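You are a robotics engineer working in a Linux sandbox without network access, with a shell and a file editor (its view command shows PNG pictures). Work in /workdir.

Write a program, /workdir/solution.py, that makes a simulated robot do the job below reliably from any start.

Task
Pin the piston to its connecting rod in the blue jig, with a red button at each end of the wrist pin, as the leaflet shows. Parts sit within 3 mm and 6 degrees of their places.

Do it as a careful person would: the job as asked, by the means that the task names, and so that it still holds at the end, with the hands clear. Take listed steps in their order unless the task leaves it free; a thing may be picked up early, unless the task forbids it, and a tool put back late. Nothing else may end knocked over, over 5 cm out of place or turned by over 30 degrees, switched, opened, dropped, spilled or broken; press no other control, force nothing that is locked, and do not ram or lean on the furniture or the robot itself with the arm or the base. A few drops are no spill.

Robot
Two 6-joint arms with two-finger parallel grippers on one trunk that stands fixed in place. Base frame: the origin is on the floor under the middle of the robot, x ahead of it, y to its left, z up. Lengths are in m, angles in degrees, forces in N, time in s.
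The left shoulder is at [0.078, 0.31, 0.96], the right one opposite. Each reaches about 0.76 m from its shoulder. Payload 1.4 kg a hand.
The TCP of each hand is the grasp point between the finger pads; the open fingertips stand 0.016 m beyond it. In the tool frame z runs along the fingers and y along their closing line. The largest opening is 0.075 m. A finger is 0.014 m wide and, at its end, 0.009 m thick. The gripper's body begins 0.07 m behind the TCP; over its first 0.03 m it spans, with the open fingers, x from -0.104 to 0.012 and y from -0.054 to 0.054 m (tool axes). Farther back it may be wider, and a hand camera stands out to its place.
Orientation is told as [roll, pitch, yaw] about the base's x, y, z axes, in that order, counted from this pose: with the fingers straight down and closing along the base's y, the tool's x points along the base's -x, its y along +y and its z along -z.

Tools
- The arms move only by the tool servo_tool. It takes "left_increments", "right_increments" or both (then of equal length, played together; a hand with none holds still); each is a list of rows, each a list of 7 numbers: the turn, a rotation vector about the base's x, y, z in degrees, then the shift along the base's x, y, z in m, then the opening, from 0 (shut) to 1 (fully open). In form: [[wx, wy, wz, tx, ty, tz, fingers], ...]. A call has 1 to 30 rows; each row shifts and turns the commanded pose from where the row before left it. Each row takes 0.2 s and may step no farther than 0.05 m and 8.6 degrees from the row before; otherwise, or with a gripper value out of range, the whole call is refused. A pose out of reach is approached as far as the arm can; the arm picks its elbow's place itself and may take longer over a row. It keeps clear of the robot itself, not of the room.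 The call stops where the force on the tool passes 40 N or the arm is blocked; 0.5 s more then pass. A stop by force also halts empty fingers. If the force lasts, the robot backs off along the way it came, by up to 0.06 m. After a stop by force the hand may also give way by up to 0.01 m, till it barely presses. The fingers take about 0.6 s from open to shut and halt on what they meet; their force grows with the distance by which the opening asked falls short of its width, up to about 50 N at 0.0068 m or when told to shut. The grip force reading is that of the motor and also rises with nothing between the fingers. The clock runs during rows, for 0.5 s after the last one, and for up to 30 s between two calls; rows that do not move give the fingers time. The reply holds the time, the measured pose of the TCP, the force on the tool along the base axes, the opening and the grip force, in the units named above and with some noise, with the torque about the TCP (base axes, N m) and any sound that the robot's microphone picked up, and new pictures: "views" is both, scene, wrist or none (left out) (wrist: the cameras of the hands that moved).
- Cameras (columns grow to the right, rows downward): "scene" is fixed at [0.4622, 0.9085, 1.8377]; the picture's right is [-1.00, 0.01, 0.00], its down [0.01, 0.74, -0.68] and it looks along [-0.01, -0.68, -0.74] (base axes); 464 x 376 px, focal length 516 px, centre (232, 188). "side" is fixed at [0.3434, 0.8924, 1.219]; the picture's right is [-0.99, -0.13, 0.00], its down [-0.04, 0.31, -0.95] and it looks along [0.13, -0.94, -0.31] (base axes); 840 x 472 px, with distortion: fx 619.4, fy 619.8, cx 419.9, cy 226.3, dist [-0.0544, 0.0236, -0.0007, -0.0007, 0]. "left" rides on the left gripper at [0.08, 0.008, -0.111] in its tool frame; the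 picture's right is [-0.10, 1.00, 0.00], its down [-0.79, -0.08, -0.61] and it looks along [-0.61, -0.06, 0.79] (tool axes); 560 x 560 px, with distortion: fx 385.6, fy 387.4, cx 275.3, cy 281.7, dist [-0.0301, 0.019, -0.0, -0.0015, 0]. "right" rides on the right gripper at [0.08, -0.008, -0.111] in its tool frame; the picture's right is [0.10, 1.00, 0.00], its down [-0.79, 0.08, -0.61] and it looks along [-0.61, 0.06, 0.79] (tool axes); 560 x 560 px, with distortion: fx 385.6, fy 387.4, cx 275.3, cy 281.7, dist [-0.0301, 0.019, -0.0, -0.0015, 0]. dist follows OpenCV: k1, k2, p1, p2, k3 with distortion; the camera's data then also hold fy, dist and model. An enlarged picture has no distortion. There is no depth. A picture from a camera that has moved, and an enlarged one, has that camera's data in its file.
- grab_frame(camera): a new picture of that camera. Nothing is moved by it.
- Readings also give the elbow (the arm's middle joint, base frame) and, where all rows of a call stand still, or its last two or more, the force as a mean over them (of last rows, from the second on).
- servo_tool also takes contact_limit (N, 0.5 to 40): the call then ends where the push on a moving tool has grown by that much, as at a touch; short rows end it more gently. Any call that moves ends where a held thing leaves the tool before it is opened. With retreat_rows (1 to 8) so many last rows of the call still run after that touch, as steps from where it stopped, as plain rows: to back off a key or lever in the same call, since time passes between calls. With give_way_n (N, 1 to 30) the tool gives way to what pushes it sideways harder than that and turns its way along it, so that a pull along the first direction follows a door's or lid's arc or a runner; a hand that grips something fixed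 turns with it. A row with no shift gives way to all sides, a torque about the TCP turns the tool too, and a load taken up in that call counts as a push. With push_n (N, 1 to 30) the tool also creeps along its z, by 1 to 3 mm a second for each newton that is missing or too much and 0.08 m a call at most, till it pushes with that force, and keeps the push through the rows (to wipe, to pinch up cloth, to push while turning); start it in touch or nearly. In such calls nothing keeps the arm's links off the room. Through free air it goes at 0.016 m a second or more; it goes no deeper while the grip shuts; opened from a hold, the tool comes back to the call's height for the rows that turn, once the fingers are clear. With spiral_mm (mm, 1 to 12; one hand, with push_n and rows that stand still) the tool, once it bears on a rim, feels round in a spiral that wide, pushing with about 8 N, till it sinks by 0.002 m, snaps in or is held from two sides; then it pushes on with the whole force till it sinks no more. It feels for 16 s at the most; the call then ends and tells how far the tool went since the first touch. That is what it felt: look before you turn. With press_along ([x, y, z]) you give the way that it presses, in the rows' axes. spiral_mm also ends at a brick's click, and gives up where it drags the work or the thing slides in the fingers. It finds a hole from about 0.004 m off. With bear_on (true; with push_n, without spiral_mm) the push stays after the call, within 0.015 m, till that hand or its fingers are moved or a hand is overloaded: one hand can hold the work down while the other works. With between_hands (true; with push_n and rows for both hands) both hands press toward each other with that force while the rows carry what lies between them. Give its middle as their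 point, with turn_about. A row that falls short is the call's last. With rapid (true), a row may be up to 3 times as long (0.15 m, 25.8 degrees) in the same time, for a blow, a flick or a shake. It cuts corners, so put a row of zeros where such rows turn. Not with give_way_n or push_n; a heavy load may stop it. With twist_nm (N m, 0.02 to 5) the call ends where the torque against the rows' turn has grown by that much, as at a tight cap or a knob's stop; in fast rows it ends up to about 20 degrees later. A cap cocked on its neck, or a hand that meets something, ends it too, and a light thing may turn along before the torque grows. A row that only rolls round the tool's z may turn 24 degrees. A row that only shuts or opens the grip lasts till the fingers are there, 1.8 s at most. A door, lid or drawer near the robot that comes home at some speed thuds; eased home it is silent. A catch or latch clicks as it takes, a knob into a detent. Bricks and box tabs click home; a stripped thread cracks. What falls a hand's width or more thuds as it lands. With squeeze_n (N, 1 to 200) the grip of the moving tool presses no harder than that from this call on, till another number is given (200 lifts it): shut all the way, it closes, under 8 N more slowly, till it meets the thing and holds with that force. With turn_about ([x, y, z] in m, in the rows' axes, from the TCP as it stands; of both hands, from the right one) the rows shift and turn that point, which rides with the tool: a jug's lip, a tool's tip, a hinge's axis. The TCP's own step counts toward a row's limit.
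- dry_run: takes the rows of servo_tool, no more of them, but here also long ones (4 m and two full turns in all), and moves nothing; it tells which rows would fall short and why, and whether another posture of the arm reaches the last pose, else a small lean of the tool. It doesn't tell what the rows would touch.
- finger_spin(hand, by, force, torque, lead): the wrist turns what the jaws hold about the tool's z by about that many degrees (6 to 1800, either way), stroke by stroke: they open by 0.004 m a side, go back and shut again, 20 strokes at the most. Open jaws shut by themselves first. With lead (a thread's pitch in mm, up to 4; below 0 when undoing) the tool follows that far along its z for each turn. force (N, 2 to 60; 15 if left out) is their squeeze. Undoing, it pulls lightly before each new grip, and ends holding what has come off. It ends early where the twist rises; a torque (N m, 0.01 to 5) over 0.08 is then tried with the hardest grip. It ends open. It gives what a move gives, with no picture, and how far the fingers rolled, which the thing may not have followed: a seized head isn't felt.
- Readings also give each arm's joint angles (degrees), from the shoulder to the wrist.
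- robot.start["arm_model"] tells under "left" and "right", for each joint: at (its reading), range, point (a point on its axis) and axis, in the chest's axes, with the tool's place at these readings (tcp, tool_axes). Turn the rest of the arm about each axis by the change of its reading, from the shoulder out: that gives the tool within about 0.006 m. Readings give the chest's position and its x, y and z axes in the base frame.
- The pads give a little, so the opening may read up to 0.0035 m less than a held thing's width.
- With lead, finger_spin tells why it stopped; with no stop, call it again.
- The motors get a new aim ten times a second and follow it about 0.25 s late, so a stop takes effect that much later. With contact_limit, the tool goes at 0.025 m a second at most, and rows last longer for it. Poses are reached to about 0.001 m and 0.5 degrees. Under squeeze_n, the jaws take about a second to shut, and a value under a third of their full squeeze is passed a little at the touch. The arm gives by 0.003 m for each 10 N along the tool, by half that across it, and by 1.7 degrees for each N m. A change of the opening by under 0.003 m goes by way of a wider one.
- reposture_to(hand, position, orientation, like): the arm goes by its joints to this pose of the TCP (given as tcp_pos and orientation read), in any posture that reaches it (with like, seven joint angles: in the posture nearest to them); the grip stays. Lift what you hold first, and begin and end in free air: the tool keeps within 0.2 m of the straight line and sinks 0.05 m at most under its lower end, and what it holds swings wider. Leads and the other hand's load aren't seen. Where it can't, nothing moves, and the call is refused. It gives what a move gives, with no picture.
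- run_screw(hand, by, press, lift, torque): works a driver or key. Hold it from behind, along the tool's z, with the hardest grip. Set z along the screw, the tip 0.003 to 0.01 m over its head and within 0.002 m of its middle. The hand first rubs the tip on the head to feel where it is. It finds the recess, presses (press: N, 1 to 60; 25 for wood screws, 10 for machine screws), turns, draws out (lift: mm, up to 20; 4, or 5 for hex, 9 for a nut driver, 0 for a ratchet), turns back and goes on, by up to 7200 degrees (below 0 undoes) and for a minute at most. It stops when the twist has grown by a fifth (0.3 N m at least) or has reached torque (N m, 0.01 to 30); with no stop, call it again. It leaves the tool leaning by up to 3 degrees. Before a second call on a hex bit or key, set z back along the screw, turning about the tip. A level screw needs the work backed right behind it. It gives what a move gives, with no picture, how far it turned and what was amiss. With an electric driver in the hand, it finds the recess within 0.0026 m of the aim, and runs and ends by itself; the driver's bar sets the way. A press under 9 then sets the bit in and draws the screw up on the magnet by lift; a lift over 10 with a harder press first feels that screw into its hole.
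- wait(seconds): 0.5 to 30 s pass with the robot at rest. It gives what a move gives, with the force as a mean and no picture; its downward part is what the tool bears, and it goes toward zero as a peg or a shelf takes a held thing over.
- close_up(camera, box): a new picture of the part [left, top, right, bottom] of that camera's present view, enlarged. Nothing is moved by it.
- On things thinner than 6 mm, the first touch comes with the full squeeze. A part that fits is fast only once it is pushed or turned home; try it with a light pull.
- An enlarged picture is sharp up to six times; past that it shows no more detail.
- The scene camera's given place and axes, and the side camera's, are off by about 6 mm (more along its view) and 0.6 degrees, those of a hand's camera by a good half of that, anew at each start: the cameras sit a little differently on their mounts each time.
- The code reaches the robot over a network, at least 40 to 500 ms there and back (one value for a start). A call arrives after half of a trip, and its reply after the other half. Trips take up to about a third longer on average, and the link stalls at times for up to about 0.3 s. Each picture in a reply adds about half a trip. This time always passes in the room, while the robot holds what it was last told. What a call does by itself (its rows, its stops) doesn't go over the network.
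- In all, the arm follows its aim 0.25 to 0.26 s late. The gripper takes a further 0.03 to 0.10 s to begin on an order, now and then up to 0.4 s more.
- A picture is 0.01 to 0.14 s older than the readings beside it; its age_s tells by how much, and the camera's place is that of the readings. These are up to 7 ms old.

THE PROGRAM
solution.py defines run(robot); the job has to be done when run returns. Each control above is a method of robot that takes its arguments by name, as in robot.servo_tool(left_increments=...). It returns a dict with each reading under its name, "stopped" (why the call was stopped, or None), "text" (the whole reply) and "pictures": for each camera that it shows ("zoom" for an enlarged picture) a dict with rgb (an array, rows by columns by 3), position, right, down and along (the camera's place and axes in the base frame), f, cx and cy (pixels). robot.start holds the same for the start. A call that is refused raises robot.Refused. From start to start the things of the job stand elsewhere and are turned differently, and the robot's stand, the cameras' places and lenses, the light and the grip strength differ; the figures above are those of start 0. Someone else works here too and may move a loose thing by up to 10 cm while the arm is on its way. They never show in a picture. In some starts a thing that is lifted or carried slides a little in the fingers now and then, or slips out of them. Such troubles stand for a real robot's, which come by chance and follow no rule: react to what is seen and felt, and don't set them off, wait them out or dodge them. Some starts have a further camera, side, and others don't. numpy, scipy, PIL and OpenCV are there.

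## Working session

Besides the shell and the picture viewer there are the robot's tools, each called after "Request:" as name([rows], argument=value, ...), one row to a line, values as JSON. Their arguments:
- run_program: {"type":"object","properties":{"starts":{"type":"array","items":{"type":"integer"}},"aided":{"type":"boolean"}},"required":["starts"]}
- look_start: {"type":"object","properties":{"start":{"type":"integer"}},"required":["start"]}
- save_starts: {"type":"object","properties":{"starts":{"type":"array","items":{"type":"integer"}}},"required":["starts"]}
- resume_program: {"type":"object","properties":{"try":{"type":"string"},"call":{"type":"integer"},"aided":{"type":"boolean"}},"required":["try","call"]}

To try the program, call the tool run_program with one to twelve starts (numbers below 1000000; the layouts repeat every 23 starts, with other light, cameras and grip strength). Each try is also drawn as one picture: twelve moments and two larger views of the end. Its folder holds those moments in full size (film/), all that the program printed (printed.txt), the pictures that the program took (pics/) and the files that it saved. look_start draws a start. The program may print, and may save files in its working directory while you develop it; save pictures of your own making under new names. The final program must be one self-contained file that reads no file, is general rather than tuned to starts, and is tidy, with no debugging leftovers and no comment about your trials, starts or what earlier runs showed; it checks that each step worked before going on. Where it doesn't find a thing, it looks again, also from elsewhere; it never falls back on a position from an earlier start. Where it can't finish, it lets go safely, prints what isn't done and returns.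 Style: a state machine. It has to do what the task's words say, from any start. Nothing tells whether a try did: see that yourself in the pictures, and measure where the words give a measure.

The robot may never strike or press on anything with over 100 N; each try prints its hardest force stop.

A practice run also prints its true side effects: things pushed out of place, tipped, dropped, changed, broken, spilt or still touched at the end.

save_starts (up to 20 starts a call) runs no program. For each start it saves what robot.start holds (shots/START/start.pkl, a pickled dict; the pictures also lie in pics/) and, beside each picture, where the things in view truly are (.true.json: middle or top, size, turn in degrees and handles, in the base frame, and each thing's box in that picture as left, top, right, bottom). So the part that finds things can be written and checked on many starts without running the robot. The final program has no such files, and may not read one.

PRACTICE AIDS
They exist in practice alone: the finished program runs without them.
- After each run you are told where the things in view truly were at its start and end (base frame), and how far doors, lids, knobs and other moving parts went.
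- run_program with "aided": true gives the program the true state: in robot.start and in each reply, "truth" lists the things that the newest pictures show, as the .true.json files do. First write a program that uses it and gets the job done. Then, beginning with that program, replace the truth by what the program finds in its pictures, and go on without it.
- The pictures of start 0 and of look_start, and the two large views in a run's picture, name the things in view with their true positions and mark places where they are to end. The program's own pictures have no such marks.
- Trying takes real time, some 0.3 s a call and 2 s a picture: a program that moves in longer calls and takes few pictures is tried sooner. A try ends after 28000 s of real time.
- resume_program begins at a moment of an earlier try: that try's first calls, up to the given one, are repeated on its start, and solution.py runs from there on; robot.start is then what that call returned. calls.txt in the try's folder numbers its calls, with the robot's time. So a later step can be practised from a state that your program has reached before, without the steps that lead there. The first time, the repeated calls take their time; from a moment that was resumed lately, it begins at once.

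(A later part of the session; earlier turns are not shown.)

```bash
cd /workdir && cat src/30_fit.py
```

```text
# ---------------------------------------------------------------- pictures

class Node:
    """A pose told in its parent's frame, and the shape that rides on it."""

    def __init__(self, value, shape=None, parent=None):
        self.value, self.shape, self.parent, self.owner = value, shape, parent, self

    @property
    def local(self):
        return self.owner.value

    def under(self, parent):
        """A node with another parent that goes on sharing this one's value."""
        twin = copy.copy(self)
        twin.parent = parent
        return twin

    @property
    def T(self):
        return self.local if self.parent is None else self.parent.T @ self.local

    @property
    def p(self):
        return self.T[:3, 3]

    def chain(self):
        return [self] + ([] if self.parent is None else self.parent.chain())

    def step(self, change):
        self.value = moved(self.value, change)

    def towards(self, value):
        return gap(self.value, value)

    def slopes(self, points, directions):
        """How far points that ride on this node go along the directions for each part of a step."""
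        axes = np.eye(3) if self.parent is None else self.parent.T[:3, :3]
        return np.hstack([directions @ axes, np.cross(points - self.p, directions) @ axes])

    def frozen(self):
        return Node(self.T, self.shape)

    def distance(self, points):
        return self.shape.distance(apply(inv(self.T), points))

    def hides(self, points, eye, skin=None):
        back = inv(self.T)
        return self.shape.hides(apply(back, points), apply(back, eye), self.shape.skin if skin is None else skin)


def ramp(x, zero, one):
    return np.clip((x - zero) / (one - zero), 0, 1)


def remembered(method):
    def recall(self, key):
        if (method, key) not in self.memory:
            self.memory[method, key] = method(self, key).astype(np.float16)
        return self.memory[method, key]
    return recall


class View:
    """An undistorted picture, the node of the camera that took it, and the arms that stood in its way."""

    def __init__(self, picture, camera, screens=(), tint=None):
        self.camera, self.screens, self.rgb = camera, list(screens), np.ascontiguousarray(picture['rgb'])
        if tint is not None:
            self.tint = tint
        self.f, self.centre = picture['f'], np.array([picture['cx'], picture['cy']]) - 0.5
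        if 'dist' in picture:
            K = np.array([[self.f, 0, self.centre[0]], [0, picture['fy'], self.centre[1]], [0, 0, 1]])
            square = K.copy()
            square[1, 1] = self.f
            self.rgb = cv2.undistort(self.rgb, K, np.array(picture['dist'], float), None, square)
        self.size = np.array(self.rgb.shape[1::-1])
        self.memory = {}

    def project(self, points):
        q = apply(inv(self.camera.T), points)
        return self.centre + self.f * q[..., :2] / np.maximum(q[..., 2:], 1e-3)

    def slopes(self, points, directions):
        """How the points' pixels move along directions of the picture as the points move."""
        C = self.camera.T
        q = apply(inv(C), points)
        depth = np.maximum(q[:, 2:], 1e-3)
        return np.c_[directions, -(directions * q[:, :2] / depth).sum(1)] * self.f / depth @ C[:3, :3].T

    def inside(self, pixels, margin=3):
        return ((pixels >= margin) & (pixels <= self.size - 1 - margin)).all(-1)

    def sees(self, points, screens=()):
        seen = self.inside(self.project(points))
        for screen in (*self.screens, *screens):
            if seen.any():
                seen[seen] = ~screen.hides(points[seen], self.camera.p)
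        return seen

    def smooth(self, scale, rows=slice(None), columns=slice(None)):
        return cv2.GaussianBlur(self.rgb[rows, columns].astype(np.float32), (0, 0), 0.6 * scale)

    def sample(self, image, pixels):
        cells = np.clip(np.rint(pixels), 0, self.size - 1).astype(int)
        return image[cells[..., 1], cells[..., 0]].astype(np.float32)

    def tint(self):
        """The camera's colour cast, read from the grey gripper at the foot of a hand's picture."""
        w, h = self.size
        patch = np.log(self.smooth(2)[-h // 7:, w // 3:2 * w // 3] + 8)
        return np.median(-np.diff(patch).reshape(-1, 2), axis=0)

    @remembered
    def colour(self, name):
        """For each pixel, how well it has the named colour."""
        a, b = np.moveaxis(-np.diff(np.log(self.smooth(2) + 8)) - self.tint, 2, 0)
        if name == 'red':
            return ramp(a - np.maximum(b, 0), 0.15, 0.35)
        if name == 'blue':
            return ramp(a + b, -0.15, -0.3)
        if name == 'grey':
            return ramp(a + b, 0.29, 0.21) * ramp(a + b, -0.3, -0.15) * ramp(abs(a), 0.22, 0.13)
        if name == 'wood':
            return ramp(np.hypot(a - 0.125, b - 0.2), 0.11, 0.07)
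        return np.ones_like(a)

    @remembered
    def edges(self, level):
        """For each of eight directions, how near each cell of level x level pixels is to an edge across it."""
        small = cv2.resize(self.smooth(max(level, 1.5)), None, fx=1 / level, fy=1 / level, interpolation=cv2.INTER_AREA)
        gx, gy = (colour_step(cv2.Sobel(small, -1, *d) / 4, 2 * small) for d in ((1, 0), (0, 1)))
        xx, xy, yy = (gx * gx).sum(2), (gx * gy).sum(2), (gy * gy).sum(2)
        power, facing = xx + yy, np.arctan2(2 * xy, xx - yy)
        strength = power / (power + (0.05 * level ** 0.5) ** 2)
        maps = []
        for k in range(8):
            m = (strength * np.maximum(np.cos(facing - k * np.pi / 4), 0) ** 1.5).astype(np.float32)
            maps.append(cv2.GaussianBlur(m, (0, 0), 0.7) - 0.8 * cv2.GaussianBlur(m, (0, 0), 5))
        return np.array(maps) / 0.5

    def evidence(self, level, pixels, normals):
        maps = self.edges(level)
        k = np.rint(np.arctan2(normals[..., 1], normals[..., 0]) * 8 / np.pi).astype(np.int32) % 8
        u, v = (np.clip((pixels[..., i] + 0.5) / level, 0, maps.shape[2 - i] - 1).astype(np.int32) for i in (0, 1))
        return maps.ravel()[(k * maps.shape[1] + v) * maps.shape[2] + u].astype(np.float32)


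def colour_step(difference, total):
    """A change of colour relative to the brightness, with a change of hue counting more than one of shade."""
    step = difference / (total + 50) * 2
    grey = step.mean(-1, keepdims=True)
    return np.concatenate([grey, 1.15 * (step - grey)], -1)


class Outline:
    """Evenly spaced points on those edges of a body that a view can see."""

    def __init__(self, view, body, screens=(), most=300):
        self.view, self.body = view, body
        S, T, eye = body.shape, body.T, view.camera.p
        chosen = S.facing(apply(inv(T), eye))
        ends = view.project(apply(T, np.stack([S.a[chosen], S.b[chosen]])))
        length = np.minimum(np.linalg.norm(ends[1] - ends[0], axis=1), 1500) + 1e-9
        total = np.cumsum(length)
        spacing = max(3, total[-1] / (6 * most))
        marks = np.arange(spacing / 2, total[-1], spacing)
        k = np.searchsorted(total, marks)
        edge, part = chosen[k], 1 - (total[k] - marks) / length[k]
        local = S.a[edge] + part[:, None] * (S.b - S.a)[edge]
        world = apply(T, local)
        keep = np.flatnonzero(view.inside(view.project(world)))
        share = len(keep) / max(len(world), 1)
        keep = keep[::1 + len(keep) // (2 * most)]
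        keep = keep[~body.hides(world[keep], eye, 0.15 * MM)]
        exposed = len(keep)
        for screen in (*view.screens, *screens):
            if screen is not body:
                keep = keep[~screen.hides(world[keep], eye)]
        self.share = share * len(keep) / max(exposed, 1)
        self.edge, self.part, self.local = edge[keep], part[keep], local[keep]
        self.pixels = view.project(world[keep])
        self.normal = unit((ends[1] - ends[0])[k[keep]])[:, ::-1] * [1, -1]
        self.grain = max(1.0, 0.4 * MM * view.f / np.linalg.norm(apply(T, S.middle) - eye))

    def __len__(self):
        return len(self.local)

    @property
    def points(self):
        return apply(self.body.T, self.local)

    def search(self, reach):
        """Find the picture's strongest edges within reach (pixels) across each point."""
        scale = 1 if reach <= 6 else 2 if reach <= 18 else 4
        n = int(np.ceil(reach / scale)) + 2
        offsets = np.arange(-n, n + 1) * float(scale)
        line = self.pixels[:, None] + offsets[:, None] * self.normal[:, None]
        along = scale * self.normal[:, None, ::-1] * [1, -1]
        low, high = np.maximum(self.pixels.min(0) - reach - 6 * scale, 0).astype(int), (self.pixels.max(0) + reach + 7 * scale).astype(int)
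        patch = self.view.smooth(scale, slice(low[1], high[1]), slice(low[0], high[0]))
        colour = sum(cv2.remap(patch, (line - low + k * along).astype(np.float32), None, cv2.INTER_LINEAR,
                               borderMode=cv2.BORDER_REPLICATE) for k in (-1.5, 0, 1.5)) / 3
        g = np.linalg.norm(colour_step(colour[:, 2:] - colour[:, :-2], colour[:, 2:] + colour[:, :-2]), axis=2)
        left, mid, right = g[:, :-2], g[:, 1:-1], g[:, 2:]
        peak = np.where((mid > left) & (mid >= right) & (mid > 0.025), mid, 0)
        best = np.argsort(-peak, 1)[:, :5]
        shift = 0.5 * (left - right) / np.minimum(left - 2 * mid + right, -1e-9)
        strength = np.take_along_axis(peak, best, 1)
        self.found = np.take_along_axis(offsets[2:-2] + scale * np.clip(shift, -0.5, 0.5), best, 1)
        self.strength = strength ** 2 / (strength ** 2 + 0.07 ** 2) * np.sqrt(strength / (strength[:, :1] + 1e-9))

    def misfit(self, width):
        """Each point's distance from the edge found for it, and its weight."""
        miss = self.found - ((self.view.project(self.points) - self.pixels) * self.normal).sum(1)[:, None]
        odds = self.strength * np.exp(-0.5 * (miss / width) ** 2)
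        total = odds.sum(1)
        return (odds * miss).sum(1) / (total + 1e-9), total / (total + 0.15)

    def agreement(self):
        """The share of the points that lie on an edge of the picture."""
        return float(self.misfit(0.9 * self.grain)[1].mean())


def agreement(outlines, doubt=0.0):
    shares = np.array([o.share for o in outlines])
    return float(shares @ [o.agreement() for o in outlines] / (shares.sum() + doubt)) if outlines else 0.0


# ---------------------------------------------------------------- what is known

class Belief:
    """A set of nodes with their joint covariance, corrected by laying shapes on the edges of pictures."""

    def __init__(self):
        self.nodes, self.P = [], np.zeros((0, 0))
        self.random = np.random.default_rng(0)

    def rows(self, node):
        i = self.nodes.index(node)
        return slice(6 * i, 6 * i + 6)

    def reset(self, node, cov):
        if node not in self.nodes:
            self.nodes.append(node)
            self.P = np.pad(self.P, (0, 6))
        self.loosen(node, cov, keep=0)

    def loosen(self, node, cov, keep=1.0):
        rows = self.rows(node)
        self.P[rows] *= keep
        self.P[:, rows] *= keep
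        self.P[rows, rows] += cov

    def drop(self, node):
        if node in self.nodes:
            self.P = np.delete(np.delete(self.P, self.rows(node), 0), self.rows(node), 1)
            self.nodes.remove(node)

    def save(self):
        return [node.value for node in self.nodes], self.P.copy()

    def extended(self, saved):
        """A saved state together with the nodes that have been added since."""
        values, P = self.save()
        P[:len(saved[1]), :len(saved[1])] = saved[1]
        return saved[0] + values[len(saved[0]):], P

    def restore(self, saved):
        self.P = saved[1].copy()
        for node, value in zip(self.nodes, saved[0]):
            node.value = value

    def slopes(self, body, observer, points, directions):
        """How far points of a body go along the directions, as seen from the observer, with each unknown."""
        J = np.zeros((len(points), len(self.P)))
        for sign, start in ((1, body), (-1, observer)):
            for node in start.chain():
                if node.owner in self.nodes:
                    J[:, self.rows(node.owner)] += sign * node.slopes(points, directions)
        return J

    def pixel_slopes(self, outline, directions):
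        points = outline.points
        return self.slopes(outline.body, outline.view.camera, points, outline.view.slopes(points, directions))

    def shift(self, change):
        for node, step in zip(self.nodes, change.reshape(-1, 6)):
            node.step(step)

    def seed(self, outlines):
        """Try many states within the uncertainty and go to the one whose outlines meet most edges."""
        root = np.linalg.cholesky(self.P)
        thin = [slice(None, None, 1 + len(o) // 90) for o in outlines]
        moves = [np.stack([self.pixel_slopes(o, np.tile(d, (len(o), 1)))[t] @ root for d in np.eye(2)], 1)
                 for o, t in zip(outlines, thin)]
        stacked = np.concatenate(moves).reshape(-1, len(root))
        _, sizes, modes = np.linalg.svd(stacked, full_matrices=False)
        sizes, modes = sizes[:8] / np.sqrt(len(stacked) / 2), modes[:8]
        if sizes[0] < 1.5 * min(o.grain for o in outlines):
            return
        guesses, width = np.zeros((1, len(modes))), np.full(len(modes), 1.2)
        for count in (4000, 2000, 1000):
            level = int(np.clip(np.ceil((width * sizes).max() / 5), 2, 6))
            trials = guesses[self.random.integers(len(guesses), size=count)] + self.random.normal(0, width, (count, len(modes)))
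            score = -0.003 * (trials ** 2).sum(1)
            for o, t, move in zip(outlines, thin, moves):
                pixels = o.pixels[t] + np.einsum('kn,pcn->kpc', trials, move @ modes.T, optimize=True)
                score += o.view.evidence(level, pixels, o.normal[t]).mean(1) / len(outlines)
            guesses, width = trials[np.argsort(-score)[:12]], np.minimum(0.5 * width, 0.8 * level / sizes)
        self.shift(root @ modes.T @ guesses[0])

    def align(self, body, observer, T):
        """Go to the likeliest state in which the observer has the body at T."""
        corners = np.repeat(0.1 * np.eye(3), 3, 0)
        for _ in range(4):
            J = self.slopes(body, observer, apply(body.T, corners), np.tile(np.eye(3), (3, 1)))
            miss = (apply(observer.T @ T, corners[::3]) - apply(body.T, corners[::3])).ravel()
            self.shift(self.P @ J.T @ np.linalg.solve(J @ self.P @ J.T + (0.5 * MM) ** 2 * np.eye(9), miss))

    def fit(self, views, bodies, screens=(), reaches=(9, 5, 3), prior=None):
        """Correct the state till the bodies' edges lie on those of the views; returns their outlines.

        With prior, a saved state, the present one is only the place to start from."""
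        def outlines(most):
            return [o for o in (Outline(view, body, screens, most) for view in views for body in bodies) if len(o) >= 8]

        means, P = prior or self.save()
        H = info = np.linalg.inv(P)
        seen = [] if prior else outlines(150)
        if seen:
            self.seed(seen)
        for reach in reaches:
            seen = outlines(300 if reach == reaches[-1] else 150)
            for o in seen:
                o.search(reach * o.grain)
            slopes = [self.pixel_slopes(o, o.normal) for o in seen]
            for width in np.maximum(reach * np.array([0.45, 0.35, 0.27, 0.2]), 0.8):
                H, g = info.copy(), info @ np.concatenate([n.towards(m) for n, m in zip(self.nodes, means)])
                for o, J in zip(seen, slopes):
                    miss, weight = o.misfit(width * o.grain)
                    weight = weight / (o.grain ** 2 * (0.3 + 0.5 * width ** 2) * max(1, len(o) / 60))
                    H += J.T @ (J * weight[:, None])
                    g += J.T @ (weight * miss)
                self.shift(np.linalg.solve(H, g))
        self.P = np.linalg.inv(H)
        self.P = (self.P + self.P.T) / 2
        return seen
```

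```bash
cd /workdir && cat src/35_find.py src/40_kin.py src/45_arm.py
```

```text
# ---------------------------------------------------------------- finding things

class Kind:
    """A sort of thing: how it looks, how it can rest on a level surface, and the turns that leave it unchanged."""

    def __init__(self, name, shape, colour, probes, rests, pitch, twins=(np.eye(3),), levels=(), weight=0.0, balance=0.0):
        self.name, self.shape, self.colour, self.pitch = name, shape, colour, pitch * MM
        self.levels, self.weight, self.balance = levels, weight, balance * MM * X
        self.probes = np.array(probes, float) * MM
        self.rests = np.array([turn(Z, yaw) @ R for R, yaws in rests for yaw in yaws])
        self.heights = np.array([self.height(R) for R in self.rests])
        self.twins = np.array([pose(R=R) for R in twins])
        self.template = functools.cache(self.template)

    def height(self, R):
        return -(self.shape.corners @ R[2]).min()

    def template(self, key, count=56):
        """Points on the edges that show from the direction key, and the edges' directions."""
        S, sight = self.shape, unit(np.array(key, float))
        camera = Node(pose(S.middle + 0.4 * sight, swing(Z, -sight)))
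        blank = {'rgb': np.empty((1200, 1200, 0)), 'f': 800, 'cx': 600, 'cy': 600}
        outline = Outline(View(blank, camera), Node(pose(), S), most=3 * count)
        chosen, room = [], np.full(len(outline), np.inf)
        for _ in range(count):
            chosen.append(np.argmax(np.minimum(room, 999) * np.where(S.drawn[outline.edge], 0.7, 1)))
            room = np.minimum(room, np.linalg.norm(outline.pixels - outline.pixels[chosen[-1]], axis=1))
        return outline.local[chosen], unit(S.b - S.a)[outline.edge[chosen]]


def match_tile(view, kind, cells):
    """How well each way of resting on each of some neighbouring cells fits the view's edges and colours."""
    middle, lift = cells.mean(0), kind.heights[:, None, None] * Z
    sight = unit(view.camera.p - middle - lift[:, 0] - kind.rests @ kind.shape.middle)
    keys = np.rint(5 * np.einsum('kij,ki->kj', kind.rests, sight)).astype(int)
    points, tangents = np.array([kind.template(tuple(key)) for key in keys]).swapaxes(0, 1) @ kind.rests.swapaxes(1, 2)
    pixels = view.project(middle + lift + points)
    normals = (view.project(middle + lift + points + MM * tangents) - pixels)[..., ::-1] * [1, -1]
    probes = view.project(middle + lift + kind.probes @ kind.rests.swapaxes(1, 2))
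    anchor = middle + kind.heights.mean() * Z
    centre, places = view.project(anchor), view.project(cells - middle + anchor)
    depth = (cells - middle + anchor - view.camera.p) @ view.camera.T[:3, 2]
    level = int(np.clip(np.rint(0.65 * kind.pitch * view.f / depth.mean()), 2, 8))

    def carried(template):
        scale = (depth.mean() / depth).astype(np.float32)[:, None, None, None]
        return places.astype(np.float32)[:, None, None] + scale * (template - centre).astype(np.float32)

    return view.evidence(level, carried(pixels), normals).mean(2) + 0.4 * view.sample(view.colour(kind.colour), carried(probes)).mean(2)


def halo(view, kind, centres):
    """How much of its own colour would surround a thing at each of these places."""
    around = ring(circle(1.3 * kind.shape.radius, 12), 0) @ view.camera.T[:3, :3].T
    return view.sample(view.colour(kind.colour), view.project(centres[:, None] + around)).mean(1)


def candidates(views, kind, cells, screens, count):
    """The best resting poses on the cells (points on the surfaces that things may lie on)."""
    core = cells + kind.heights.mean() * Z
    seen = np.array([view.sees(core, screens) for view in views])
    tones = np.array([view.sample(view.colour(kind.colour), view.project(core)) for view in views])
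    likely = (seen * tones).sum(0) > 0.3 * np.maximum(seen.sum(0), 1)
    if kind.colour == 'red':
        halos = np.array([halo(view, kind, core[likely]) for view in views])
        likely[likely] = (seen[:, likely] * halos).sum(0) < 0.25 * seen[:, likely].sum(0)
    cells, seen = cells[likely], seen[:, likely]
    tiles = np.unique(np.floor(cells[:, :2] / 0.06), axis=0, return_inverse=True)[1].ravel()
    score, rest = np.zeros(len(cells)), np.zeros(len(cells), int)
    for tile in range(tiles.max(initial=-1) + 1):
        inside = np.flatnonzero(tiles == tile)
        total, weight = np.zeros((len(inside), len(kind.rests))), np.full(len(inside), 0.6)
        for i in np.argsort(-seen[:, inside].mean(1) + 0.5 * np.array([np.linalg.norm(v.camera.p - cells[inside[0]]) for v in views]))[:4]:
            shown = seen[i, inside]
            if shown.any():
                total[shown] += match_tile(views[i], kind, cells[inside[shown]])
                weight += shown
        score[inside], rest[inside] = total.max(1) / weight, total.argmax(1)
    poses = []
    while len(poses) < count and score.max(initial=0) > 0:
        i = score.argmax()
        poses.append(pose(cells[i] + kind.heights[rest[i]] * Z, kind.rests[rest[i]]))
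        score[np.linalg.norm(cells - cells[i], axis=1) < 1.9 * kind.pitch] = 0
    return poses


def hue(views, body, kind, screens):
    """The share of the body's probe points that show its colour."""
    points = apply(body.T, kind.probes)
    values = np.concatenate([view.sample(view.colour(kind.colour), view.project(points[view.sees(points, screens)])) for view in views])
    return float(values.mean()) if len(values) else 0.0


def find(views, kind, cells, screens=(), doubt=spread([4, 4, 3], 6), count=5):
    """Poses of a thing of this kind with their quality, the best first. The cameras are taken as right."""
    found = []
    for T in candidates(views, kind, cells, screens, count):
        body, belief = Node(T, kind.shape), Belief()
        belief.reset(body, doubt)
        near = sorted(views, key=lambda v: np.linalg.norm(v.camera.p - body.p) - v.sees(apply(T, kind.probes), screens).mean())[:4]
        outlines = belief.fit(near, [body], screens)
        found.append((agreement(outlines, 0.2) * min(1, 0.5 + hue(near, body, kind, screens)), body.T))
    return sorted(found, key=lambda f: -f[0])


def lattice(low, high, pitch, z):
    axes = [np.arange(a, b + pitch / 2, pitch) for a, b in zip(low, high)]
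    return np.stack(np.meshgrid(*axes, [z], indexing='ij'), -1).reshape(-1, 3)


def yaws(period, step):
    return np.arange(0, period, step)


FLAT, FLIP = np.eye(3), turn(X, 180)
ROUND = [turn(Z, spin) @ R for R in (FLAT, FLIP) for spin in yaws(360, 15)]
JIG = Kind('jig', jig_shape(), 'blue', [(x, y, 12) for x in (10, 45, 80) for y in (-45, 45)] + [(x, y, 50) for x in (130, 205) for y in (-30, 30)],
           [(FLAT, yaws(360, 5))], 10, levels=(12.2, 51.4))
CRADLE = Kind('cradle', cradle_shape(), 'grey', [(x, y, 8) for x in (-36, 20) for y in (-48, 0, 48)], [(FLAT, yaws(360, 6))], 6, levels=(9,))
STRIP = Kind('strip', strip_shape(), 'grey', [(x, y, 8) for x in (-52, -20, 20, 52) for y in (-11, 11)], [(FLAT, yaws(180, 5))], 5, levels=(7.6,))
PISTON = Kind('piston', piston_shape(), 'grey', [(x, *yz) for x in (-30, 5) for yz in circle(35, 4)],
              [(turn(X, roll), yaws(360, 12)) for roll in yaws(180, 18)] + [(turn(Y, tilt), yaws(180, 12)) for tilt in (-90, 90)],
              8, [FLAT, FLIP], weight=3.5, balance=-16)
ROD = Kind('rod', rod_shape(), 'grey', [(x, 0, 7) for x in (22, 45, 70, 95, 110)] + [(145, y, 12) for y in (-36, 36)],
           [(FLAT, yaws(360, 4))], 6, [FLAT, FLIP], weight=5, balance=105)
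PIN = Kind('pin', plug_shape(11.7, 31.5, 1.5, 7.5), 'any', [(0, 0, 0)], [(FLAT, [0]), (turn(Y, 90), yaws(180, 10))], 4, ROUND, weight=1.2)
BUTTON = Kind('button', plug_shape(11.6, 9, 1.2, 2.5), 'red', [(*xy, 0) for xy in circle(7, 4)],
              [(FLAT, [0]), (turn(Y, 90), yaws(180, 15)), (turn(Y, 27), yaws(360, 30))], 3, ROUND, weight=0.15)


# ---------------------------------------------------------------- kinematics

class Chain:
    """The six live joints of an arm: a turret, three parallel hinges and two crossed wrist axes."""

    def __init__(self, start, side):
        model = start['arm_model'][side]
        limits = np.radians(model['range'])
        self.live = np.flatnonzero(limits[:, 1] > limits[:, 0])
        self.limits = limits[self.live]
        chest = pose(start['chest position'], np.array(start['chest axes']).T)
        self.points = apply(chest, np.array(model['point'])[self.live])
        self.axes = unit(np.array(model['axis'])[self.live] @ chest[:3, :3].T)
        self.tool = chest @ pose(model['tcp'], square_up(np.array(model['tool_axes']).T))
        self.tool, self.points, self.axes = self.forward(-np.radians(model['at'])[self.live])
        self.axes = np.round(self.axes)
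        self.points[1:, 1] = self.points[0, 1]
        self.points[4:] = self.points[5]
        self.wrist = apply(inv(self.tool), self.points[5])

    def forward(self, q):
        """The tool's pose and each joint's point and axis."""
        T, points, axes = np.eye(4), [], []
        for point, axis, a in zip(self.points, self.axes, q):
            points.append(apply(T, point))
            axes.append(T[:3, :3] @ axis)
            R = cv2.Rodrigues(axis * a)[0]
            T = T @ pose(point - R @ point, R)
        return T @ self.tool, np.array(points), np.array(axes)

    def inverse(self, T):
        """Joint angles for one or many poses, and how far they stay from the joints' limits (degrees)."""
        wrist = T[..., :3, :3] @ self.wrist + T[..., :3, 3]
        out = wrist - self.points[0]
        yaw = np.arctan2(out[..., 1], out[..., 0])
        back = Rotation.from_rotvec(-np.multiply.outer(yaw.ravel(), Z)).as_matrix().reshape(*yaw.shape, 3, 3)
        R, roll = back @ T[..., :3, :3] @ self.tool[:3, :3].T, self.axes[5]
        sign = np.cross(roll, self.axes[4])[2]
        v, u = sign * R @ roll, sign * roll @ R
        pitch = np.arctan2(-v[..., 0], -v[..., 2]) % (2 * np.pi)
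        flat = (self.points - self.points[0]) @ [1j, 0, 1]
        upper, fore, hand = np.diff(flat[1:5])
        span = out[..., 2] + 1j * np.hypot(out[..., 0], out[..., 1]) - hand * np.exp(1j * pitch) - flat[1]
        bend = np.arccos(np.clip((abs(span) ** 2 - abs(upper) ** 2 - abs(fore) ** 2) / abs(2 * upper * fore), -1, 1))
        elbow = bend + np.angle(upper / fore)
        shoulder = np.angle(span / (upper + fore * np.exp(1j * elbow)))
        q = np.stack([yaw * self.axes[0, 2], shoulder, elbow, pitch - shoulder - elbow, np.arccos(np.clip(sign * v @ roll, -1, 1)),
                      np.arctan2(-u @ np.cross(roll, Z), u[..., 2])], -1)
        room = np.minimum(q - self.limits[:, 0], self.limits[:, 1] - q).min(-1)
        return q, np.degrees(np.minimum(np.minimum(room, bend - 0.2), np.pi / 2 - abs(q[..., 4] - np.pi / 2) - 0.25))


class Joints(Node):
    """The tool's pose by the joint readings q and their unknown offsets."""

    def __init__(self, arm, parent):
        super().__init__(np.zeros(6), None, parent)
        self.q, self.forward = np.zeros(6), functools.lru_cache(maxsize=32)(arm.forward)

    @property
    def state(self):
        return self.forward(tuple(self.q + self.owner.value))

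    @property
    def local(self):
        return self.state[0]

    def step(self, change):
        self.value = self.value + change

    def towards(self, value):
        return value - self.value

    def slopes(self, points, directions):
        base = self.parent.T
        places, axes = apply(base, self.state[1]), self.state[2] @ base[:3, :3].T
        return np.cross(points, directions) @ axes.T - directions @ np.cross(axes, places).T


# ---------------------------------------------------------------- an arm

PLAY = np.radians([0.18, 0.95, 0.49, 0.5, 0.36, 0.28])  # how far the aim has to lead a joint to overcome its friction
SHAKE = np.outer(np.linspace(2.3, 0.85, 12) * (-1) ** np.arange(12), PLAY * [1, 1, -1, -1, 1, 1])  # dies away in the middle of that play
LEVERS = np.array([0.55, 0.55, 0.55, 0.4, 0.35, 0.33])  # roughly how far the hand goes for each radian
STIFFNESS = np.array([80, 80, 80, 10, 10, 10.0])  # N m per radian
SLACK = spread(1.3, 0.2)
FULL_OPENING = 75.0


def tool(p, course, lean):
    """A hand's pose: fingers down, then leaned (below 0: pointing ahead) and turned to a course."""
    return pose(p, turn(Z, course) @ turn(Y, lean) @ np.diag([-1.0, 1, -1]))


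def camera_pose(picture):
    return pose(picture['position'], square_up(np.c_[picture['right'], picture['down'], picture['along']]))


def string(a, b, radius, count):
    return np.c_[np.linspace(a, b, count), np.full(count, radius)]


@functools.lru_cache(maxsize=32)
def hand_balls(width):
    """Points and balls on the gripper, its camera and the wrist, in the tool frame."""
    h, balls = width / 2, []
    for z in (16, 11, 5.7, -1, -9, -18, -27, -36, -46, -54, -61):
        back, inner, outer = (np.interp(z, (-61, -46, 5.7, 16), row) for row in ((-98, -94, -33, -9), (2, 2, 0.5, 0), (26, 26, 9, 9)))
        balls += [(x, g * (h + y), z, 0) for g in (1, -1) for y in (inner, outer) for x in np.linspace(back, 6.5, 2 + int(-back / 16))]
    balls += [(x, y, -62, 7) for x in np.linspace(-92, 4, 7) for y in np.linspace(-h - 16, h + 16, 5)]
    balls += [(x, y, -85, 16) for x in np.linspace(-90, -2, 5) for y in (-40, 0, 40)]
    return np.vstack([balls, string((20, 0, -118), (70, 0, -118), 7, 5), string((88, -8, -118), (88, 8, -118), 12, 2),
                      string((-44, 0, -120), (-44, 0, -185), 34, 3)]) * MM


class Arm:
    """One arm: where its hand truly is, and how to move it despite its soft, sticky joints."""

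    def __init__(self, robot, belief, side):
        self.robot, self.belief, self.side, self.chain = robot, belief, side, Chain(robot.start, side)
        self.base = Node(pose())
        self.joints = Joints(self.chain, self.base)
        self.hand = Node(pose(), None, self.joints)
        attitude = Rotation.from_euler('xyz', robot.start[side + '_orientation'], degrees=True).as_matrix()
        reading = pose(robot.start[side + '_tcp_pos'], attitude @ tool((0, 0, 0), 0, 0)[:3, :3])
        self.camera = Node(inv(reading) @ camera_pose(robot.start['pictures'][side]), None, self.hand)
        belief.reset(self.base, spread(2.5, 0.2))
        belief.reset(self.joints, np.diag(np.radians([0.7, 1.2, 1.8, 2, 1.8, 2]) ** 2))
        belief.reset(self.hand, SLACK)
        belief.reset(self.camera, spread(3, 0.45))
        self.read(robot.start)
        self.aim, self.bias, self.opening = self.q, np.zeros(6), FULL_OPENING
        self.held, self.bearing, self.tint = None, False, None

    @property
    def q(self):
        return self.joints.q

    @property
    def touching(self):
        return np.linalg.norm(self.force + self.bearing * (self.held.kind.weight * Z if self.held else 0)) > 4.5

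    def read(self, reply):
        q = np.radians(reply[self.side + '_joint angles'])[self.chain.live]
        keep = np.exp(-abs(q - self.q).sum() / 0.5)
        self.joints.q, self.width = q, reply[self.side + '_width'] / MM
        self.force = np.array(reply[self.side + '_contact_force'])
        self.hand.shape = hand_shape(round(2 * self.width) / 2)
        self.hand.value = moved(pose(), keep * gap(pose(), self.hand.value))
        self.belief.loosen(self.hand, (1 - keep ** 2) * SLACK + spread(0.25, 0.04), keep)

    def solve(self, T):
        """The joint readings that put the hand at T, and their margin (degrees)."""
        q, margin = self.chain.inverse(inv(self.base.T) @ T @ inv(self.hand.value))
        return q - self.joints.value, margin

    def pose_at(self, q):
        return self.base.T @ self.chain.forward(q + self.joints.value)[0] @ self.hand.value

    def link_balls(self, q):
        points = apply(self.base.T, self.chain.forward(q + self.joints.value)[1])
        return np.vstack([string(points[0], points[1], 0.06, 2), string(points[1], points[2], 0.05, 5),
                          string(points[2], points[3], 0.045, 6), string(points[3], points[4], 0.042, 3)])

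    def balls(self, q, width=None):
        balls = hand_balls(round(self.width if width is None else width))
        return np.vstack([np.c_[apply(self.pose_at(q), balls[:, :3]), balls[:, 3]], self.link_balls(q)])

    def give(self, q, force, point):
        """How far the aim has to lead the joints to exert a force at a point of the tool frame."""
        T, points, axes = self.chain.forward(q + self.joints.value)
        return np.cross(axes, apply(T, point) - points) @ force / STIFFNESS

    def lead(self, q):
        """The lead at which the joints would rest at q without friction."""
        if not self.bearing:
            return self.bias
        return self.bias + self.give(q, self.held.kind.weight * Z, apply(self.held.value, self.held.kind.balance))

    def drive(self, aims, opening=None):
        self.opening = self.opening if opening is None else opening
        poses, rows = [self.chain.forward(q)[0] for q in (self.aim, *aims)], []
        for step in map(gap, poses, poses[1:]):
            parts = 1 + int(max(np.linalg.norm(step[:3]) / 0.048, np.linalg.norm(step[3:]) / 0.145))
            rows += [[*np.degrees(step[3:] / parts).tolist(), *(step[:3] / parts).tolist(), float(self.opening / FULL_OPENING)]] * parts
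        for last in range(len(rows) % 30 or 30, len(rows) + 1, 30):
            reply = self.robot.servo_tool(**{self.side + '_increments': rows[max(last - 30, 0):last]}, give_way_n=30)
            self.read(reply)
            if reply['stopped']:
                self.aim = self.q + self.lead(self.q)
                raise Setback(f"the {self.side} arm was stopped: {reply['stopped']}")
        self.aim = aims[-1]

    def follow(self, stations, pace=30.0, opening=None, force=None, point=(0, 0, 0)):
        """Go smoothly through joint positions at up to pace mm a row, and shake off the joints' friction at the end.

        With a force the hand is expected to touch something, and presses on it at a point of the tool frame."""
        stations = np.array([self.q, *stations])
        marks = np.r_[0, np.cumsum(np.linalg.norm(np.diff(stations, axis=0) * LEVERS, axis=1) + 1e-9)]
        part = np.linspace(0, 1, 3 + int(1.5 * marks[-1] / (pace * MM)))
        path = np.stack([np.interp(marks[-1] * part ** 2 * (3 - 2 * part), marks, joint) for joint in stations.T], 1)
        push = 0 if force is None else self.give(path[-1], np.asarray(force, float), point)
        way, aims = np.zeros(6), []
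        for last, q in zip(path, path[1:]):
            way = np.clip(way + (q - last) / np.radians(0.3), -1, 1)
            aims.append(q + self.lead(q) + way * PLAY)
        rest = path[-1] + self.lead(path[-1]) + push
        self.drive([*aims, *(rest + SHAKE), rest], opening)
        if force is None and not self.touching:
            self.bias = self.bias + 0.8 * (path[-1] - self.q)

    def nudge(self, T, force=None, point=(0, 0, 0)):
        """A short, exact move of the hand to T."""
        q, margin = self.solve(T)
        if margin < 0:
            raise Setback(f'the {self.side} arm cannot reach its aim')
        self.follow([q], 8, force=force, point=point)

    def press(self, force, point=(0, 0, 0)):
        """Exert a force from where the hand stands."""
        self.follow([self.q], force=force, point=point)

    def set_fingers(self, width):
        """Work the fingers while the arm stays as it is."""
        self.drive([self.q + self.lead(self.q) + 0.03 * (-1) ** k * PLAY for k in range(8)], width)
```

```bash
cd /workdir && cat src/50_world.py
```

```text
# ---------------------------------------------------------------- the workplace

TABLE = 0.73
REGION = np.array([(0.2, -0.55), (0.8, 0.6)])  # the part of the table that the arms can touch
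CELL = 0.01
SURVEYS = [[(0.36, 0.18, 1.02, -25, -28), (0.47, 0.29, 0.98, -85, -22), (0.34, 0.07, 0.99, 35, -22), (0.28, 0.26, 1.02, 0, -12)],
           [(0.40, 0.10, 1.00, -15, -20), (0.42, 0.38, 1.00, -50, -15), (0.44, 0.14, 0.98, 60, -25), (0.27, 0.10, 0.97, -20, -10)]]
REST = (0.22, 0.42, 1.02, 0, -5)  # these are the left hand's; the right hand's are their mirror images


def stance(arm, x, y, z, course, lean):
    g = 1 if arm.side == 'left' else -1
    return tool((x, g * y, z), g * course, lean)


def level(T, z=TABLE):
    return pose([*T[:2, 3], z], turn(Z, heading(T[:3, 0])))


class Thing(Node):
    def __init__(self, kind, T):
        super().__init__(T, kind.shape)
        self.kind, self.fitted = kind, False


class Ground:
    """Where the table is bare, and how far each place is from things that are not known by name."""

    def __init__(self, views, things):
        self.size = np.rint((REGION[1] - REGION[0]) / CELL).astype(int) + 1
        cells = lattice(*REGION, CELL, TABLE)
        seen = np.array([view.sees(cells, things) for view in views])
        self.bare = (seen & self.wood(views, cells)).any(0).reshape(self.size)
        self.bare = ndimage.binary_opening(self.bare, np.ones((2, 2)))
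        covered = self.footprints(things)
        self.bare |= covered
        on_table = self.footprint(cells[ndimage.binary_opening(self.bare, iterations=2).ravel()])
        solid = seen.any(0).reshape(self.size) & ~self.bare & ~ndimage.binary_dilation(covered) & np.maximum.accumulate(on_table, 0)
        solid = ndimage.binary_opening(solid, np.ones((2, 2)))
        self.open = on_table & np.maximum.accumulate(self.bare[::-1], 0)[::-1]
        depth, layers = ndimage.distance_transform_edt(solid), []
        for k in range(32):
            points = cells[solid.ravel()] + k * CELL * Z
            solid[solid] = ~(np.array([view.sees(points) for view in views]) & self.wood(views, points)).any(0)
            layers.append(solid & (k < 10 + 1.5 * depth))
        self.room = (ndimage.distance_transform_edt(~np.stack(layers, 2)) - 0.5) * CELL

    @staticmethod
    def wood(views, points):
        return np.array([view.sample(view.colour('wood'), view.project(points)) > 0.5 for view in views])

    def index(self, points):
        return np.moveaxis((points - [*REGION[0], TABLE]) / CELL, -1, 0)

    def footprint(self, points):
        mask = np.zeros(self.size, np.uint8)
        return cv2.fillConvexPoly(mask, cv2.convexHull(np.rint(self.index(points)[1::-1].T).astype(np.int32)), 1) > 0

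    def footprints(self, things):
        return np.any([self.footprint(apply(t.T, t.shape.corners)) for t in things], 0)

    def read(self, grid, points):
        return ndimage.map_coordinates(grid.astype(float), self.index(points)[:grid.ndim], order=1, mode='nearest')

    def distance(self, points):
        return self.read(self.room, points)


class World:
    """The arms and the things on the table, kept up to date with the hands' cameras."""

    def __init__(self, robot):
        self.robot, self.belief = robot, Belief()
        self.arms = [Arm(robot, self.belief, side) for side in ('left', 'right')]
        self.things, self.ground = [], None

    def other(self, arm):
        return self.arms[arm is self.arms[0]]

    def all(self, kind):
        return [thing for thing in self.things if thing.kind is kind]

    @property
    def jig(self):
        return self.all(JIG)[0]

    def add(self, kind, T):
        thing = Thing(kind, T)
        self.things.append(thing)
        self.set_down(thing, T)
        return thing

    def set_down(self, thing, T, doubt=spread([8, 8, 3], 5)):
        thing.parent, thing.value = None, level(T) if thing.kind.levels else T
        self.belief.reset(thing, spread([30, 30, 0.2], [0.05, 0.05, 10]) if thing.kind.levels else doubt)

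    def take(self, arm, thing, seen, grip):
        """The fingers have shut on a thing that was seen at a pose, and have drawn it straight between them."""
        T, closing = inv(arm.hand.T) @ seen, grip[:3, 1]
        middle = apply(T, grip[:3, 3])
        R = swing(T[:3, :3] @ closing, Y) @ T[:3, :3]
        thing.parent, thing.value = arm.hand, pose(middle * [1, 0, 1] - R @ grip[:3, 3], R)
        self.belief.reset(thing, hinged(spread([2, 0.6, 2], [1.5, 4, 1.5]), thing.value[:3, 3]))
        arm.held, arm.bearing = thing, True

    def doubt(self, part):
        """Allow for a part having slid in the fingers or been nudged."""
        for thing in self.things:
            if thing.parent is not None:
                self.belief.loosen(thing, hinged(spread([1, 0.15, 1], [0.4, 2, 0.4]), thing.value[:3, 3]))
            elif thing is part:
                self.belief.loosen(thing, spread([1.5, 1.5, 0.3], 1.5))
            elif thing.fitted:
                self.belief.loosen(thing, spread([0.3, 0.3, 0.1], 0.3))

    def forget(self, thing):
        self.things.remove(thing)
        self.belief.drop(thing)

    def picture(self, arm, focus=None, radius=0.085):
        """A view from the arm's camera, enlarged about a point if one is given."""
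        other = self.other(arm)
        screens = [arm.hand, other.hand, Node(pose(), Balls(other.balls(other.q)[-26:] + [0, 0, 0, 0.004]))]
        if focus is None:
            return View(self.robot.grab_frame(camera=arm.side)['pictures'][arm.side], arm.camera, screens, arm.tint)
        lens = self.robot.start['pictures'][arm.side]
        q, size = apply(inv(arm.camera.T), focus), np.array(lens['rgb'].shape[1::-1])
        half = np.clip(lens['f'] * radius / q[2], size.min() / 10, size.min() / 2)
        centre = np.clip([lens['cx'], lens['cy']] + lens['f'] * q[:2] / q[2], half, size - half)
        box = np.rint([*(centre - half), *(centre + half)]).astype(int).tolist()
        return View(self.robot.close_up(camera=arm.side, box=box)['pictures']['zoom'], arm.camera, screens, arm.tint)

    def cells(self, kind, others, low=REGION[0], high=REGION[1]):
        """The places between low and high where a thing of this kind could lie."""
        table = lattice(np.maximum(low, REGION[0]), np.minimum(high, REGION[1]), kind.pitch, TABLE)
        cells = [table]
        for stand in others if not kind.levels else ():
            near = table[np.linalg.norm(table - apply(stand.T, stand.shape.middle), axis=1) < stand.shape.radius]
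            cells += [near[stand.distance(near + (z - 1) * MM * Z) < 0] + z * MM * Z for z in stand.kind.levels]
        cells = np.vstack(cells)
        for thing in others:
            core = cells + kind.heights.mean() * Z
            near = np.flatnonzero(np.linalg.norm(core - apply(thing.T, thing.shape.middle), axis=1) < thing.shape.radius)
            cells = np.delete(cells, near[thing.distance(core[near]) < (-0.007 if thing.kind.levels else 0.004)], 0)
        around = cells[:, None] + ring(circle(min(kind.shape.radius, 0.06) + 0.012, 10), 0)
        return cells[(self.ground.read(self.ground.bare, around).mean(1) > 0.45) & (self.ground.read(self.ground.open, cells) > 0.5)]

    # ------------------------------------------------------------ the survey

    def snapshot(self, arm):
        """A view that stays valid when the arm has moved on."""
        view = self.picture(arm)
        hand = Node(arm.hand.value, arm.hand.shape, arm.joints.under(arm.base))
        self.belief.reset(hand, SLACK)
        view.camera, view.screens = arm.camera.under(hand), [hand] + [screen.frozen() for screen in view.screens[1:]]
        if arm.tint is None:
            arm.tint = view.tint
            self.belief.fit([view], [hand])
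        return view

    def sight_jig(self, views):
        """Find the jig in single views, as the cameras' places are only roughly known at first."""
        belief, cells = self.belief, lattice(*REGION, JIG.pitch, TABLE)
        sights = [(quality, inv(view.camera.T) @ T, view) for view in views
                  for quality, T in find([view], JIG, cells, doubt=spread([10, 10, 15], 3), count=2)[:1]]
        sights.sort(key=lambda sight: -sight[0])
        if not sights or sights[0][0] < 0.45:
            raise Setback('the jig was not seen')
        jig = self.add(JIG, sights[0][2].camera.T @ sights[0][1])
        prior = belief.save()
        for quality, T, view in sights:
            before, tries = belief.save(), []
            for aligned in (False, True):
                if aligned:
                    belief.align(jig, view.camera, T)
                tries.append((agreement(belief.fit([view], [jig], prior=before if aligned else None), 0.05), belief.save()))
                belief.restore(before)
                if tries[0][0] > max(quality, 0.6):
                    break
            belief.restore(max(tries + [(0.6, before)], key=lambda t: t[0])[1])
        belief.fit(views, [jig], prior=prior)
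        return prior

    def take_stock(self, views):
        """Find the things that are missing from the list in the views of a survey."""
        belief = self.belief
        if self.things:
            prior = belief.save()
            for view in views:
                self.correct([view])
            belief.P = prior[1]
            for thing in self.correct(views, prior):
                if not thing.fitted and thing.kind is not JIG:
                    self.forget(thing)
            prior = None
        else:
            prior = self.sight_jig(views)
        for kinds in ((PISTON, CRADLE, STRIP, ROD), (BUTTON, BUTTON, PIN)):
            self.ground = Ground(views, self.things)
            for kind in kinds:
                if len(self.all(kind)) < kinds.count(kind):
                    found = find(views, kind, self.cells(kind, self.things), self.things)
                    if found and found[0][0] > 0.47:
                        self.add(kind, found[0][1])
            belief.fit(views, self.things, self.things, prior=prior and belief.extended(prior))
            prior = None
        self.ground = Ground(views, self.things)
        for view in views:
            belief.drop(view.screens[0])

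    # ------------------------------------------------------------ keeping track

    def correct(self, views, prior=None):
        """Fit all things to the views; returns those that are plainly not where they were thought to be."""
        belief, bodies, astray = self.belief, list(self.things), []
        before = belief.save()
        while True:
            outlines = belief.fit(views, bodies, self.things, prior=prior)
            for body in bodies:
                own = [o for o in outlines if o.body is body]
                body.shown, body.quality = sum(o.share for o in own), agreement(own)
            worst = min((b for b in bodies if b.shown > 0.25), key=lambda b: b.quality, default=None)
            if worst is None or worst.quality > 0.42:
                return astray
            belief.restore(before)
            bodies.remove(worst)
            astray.append(worst)

    def retrace(self, thing, views):
        """Look for a thing that has moved, first close by and then farther off."""
        belief, before = self.belief, self.belief.save()
        belief.loosen(thing, spread(4, 7))
        outlines = belief.fit(views, [thing], self.things)
        if agreement(outlines, 0.05) > 0.55 and hue(views, thing, thing.kind, ()) > 0.5:
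            return True
        belief.restore(before)
        if thing.parent is not None or thing.fitted:
            return False
        others = [t for t in self.things if t is not thing]
        found = find(views, thing.kind, self.cells(thing.kind, others, thing.p[:2] - 0.13, thing.p[:2] + 0.13), others)
        if not found or found[0][0] < 0.52:
            return False
        self.set_down(thing, found[0][1])
        belief.fit(views, [thing], self.things)
        return True

    def look(self, *views):
        """Bring the state up to date; returns the things that were not found."""
        return [thing for thing in self.correct(views) if thing.kind is not JIG and not self.retrace(thing, views)]
```

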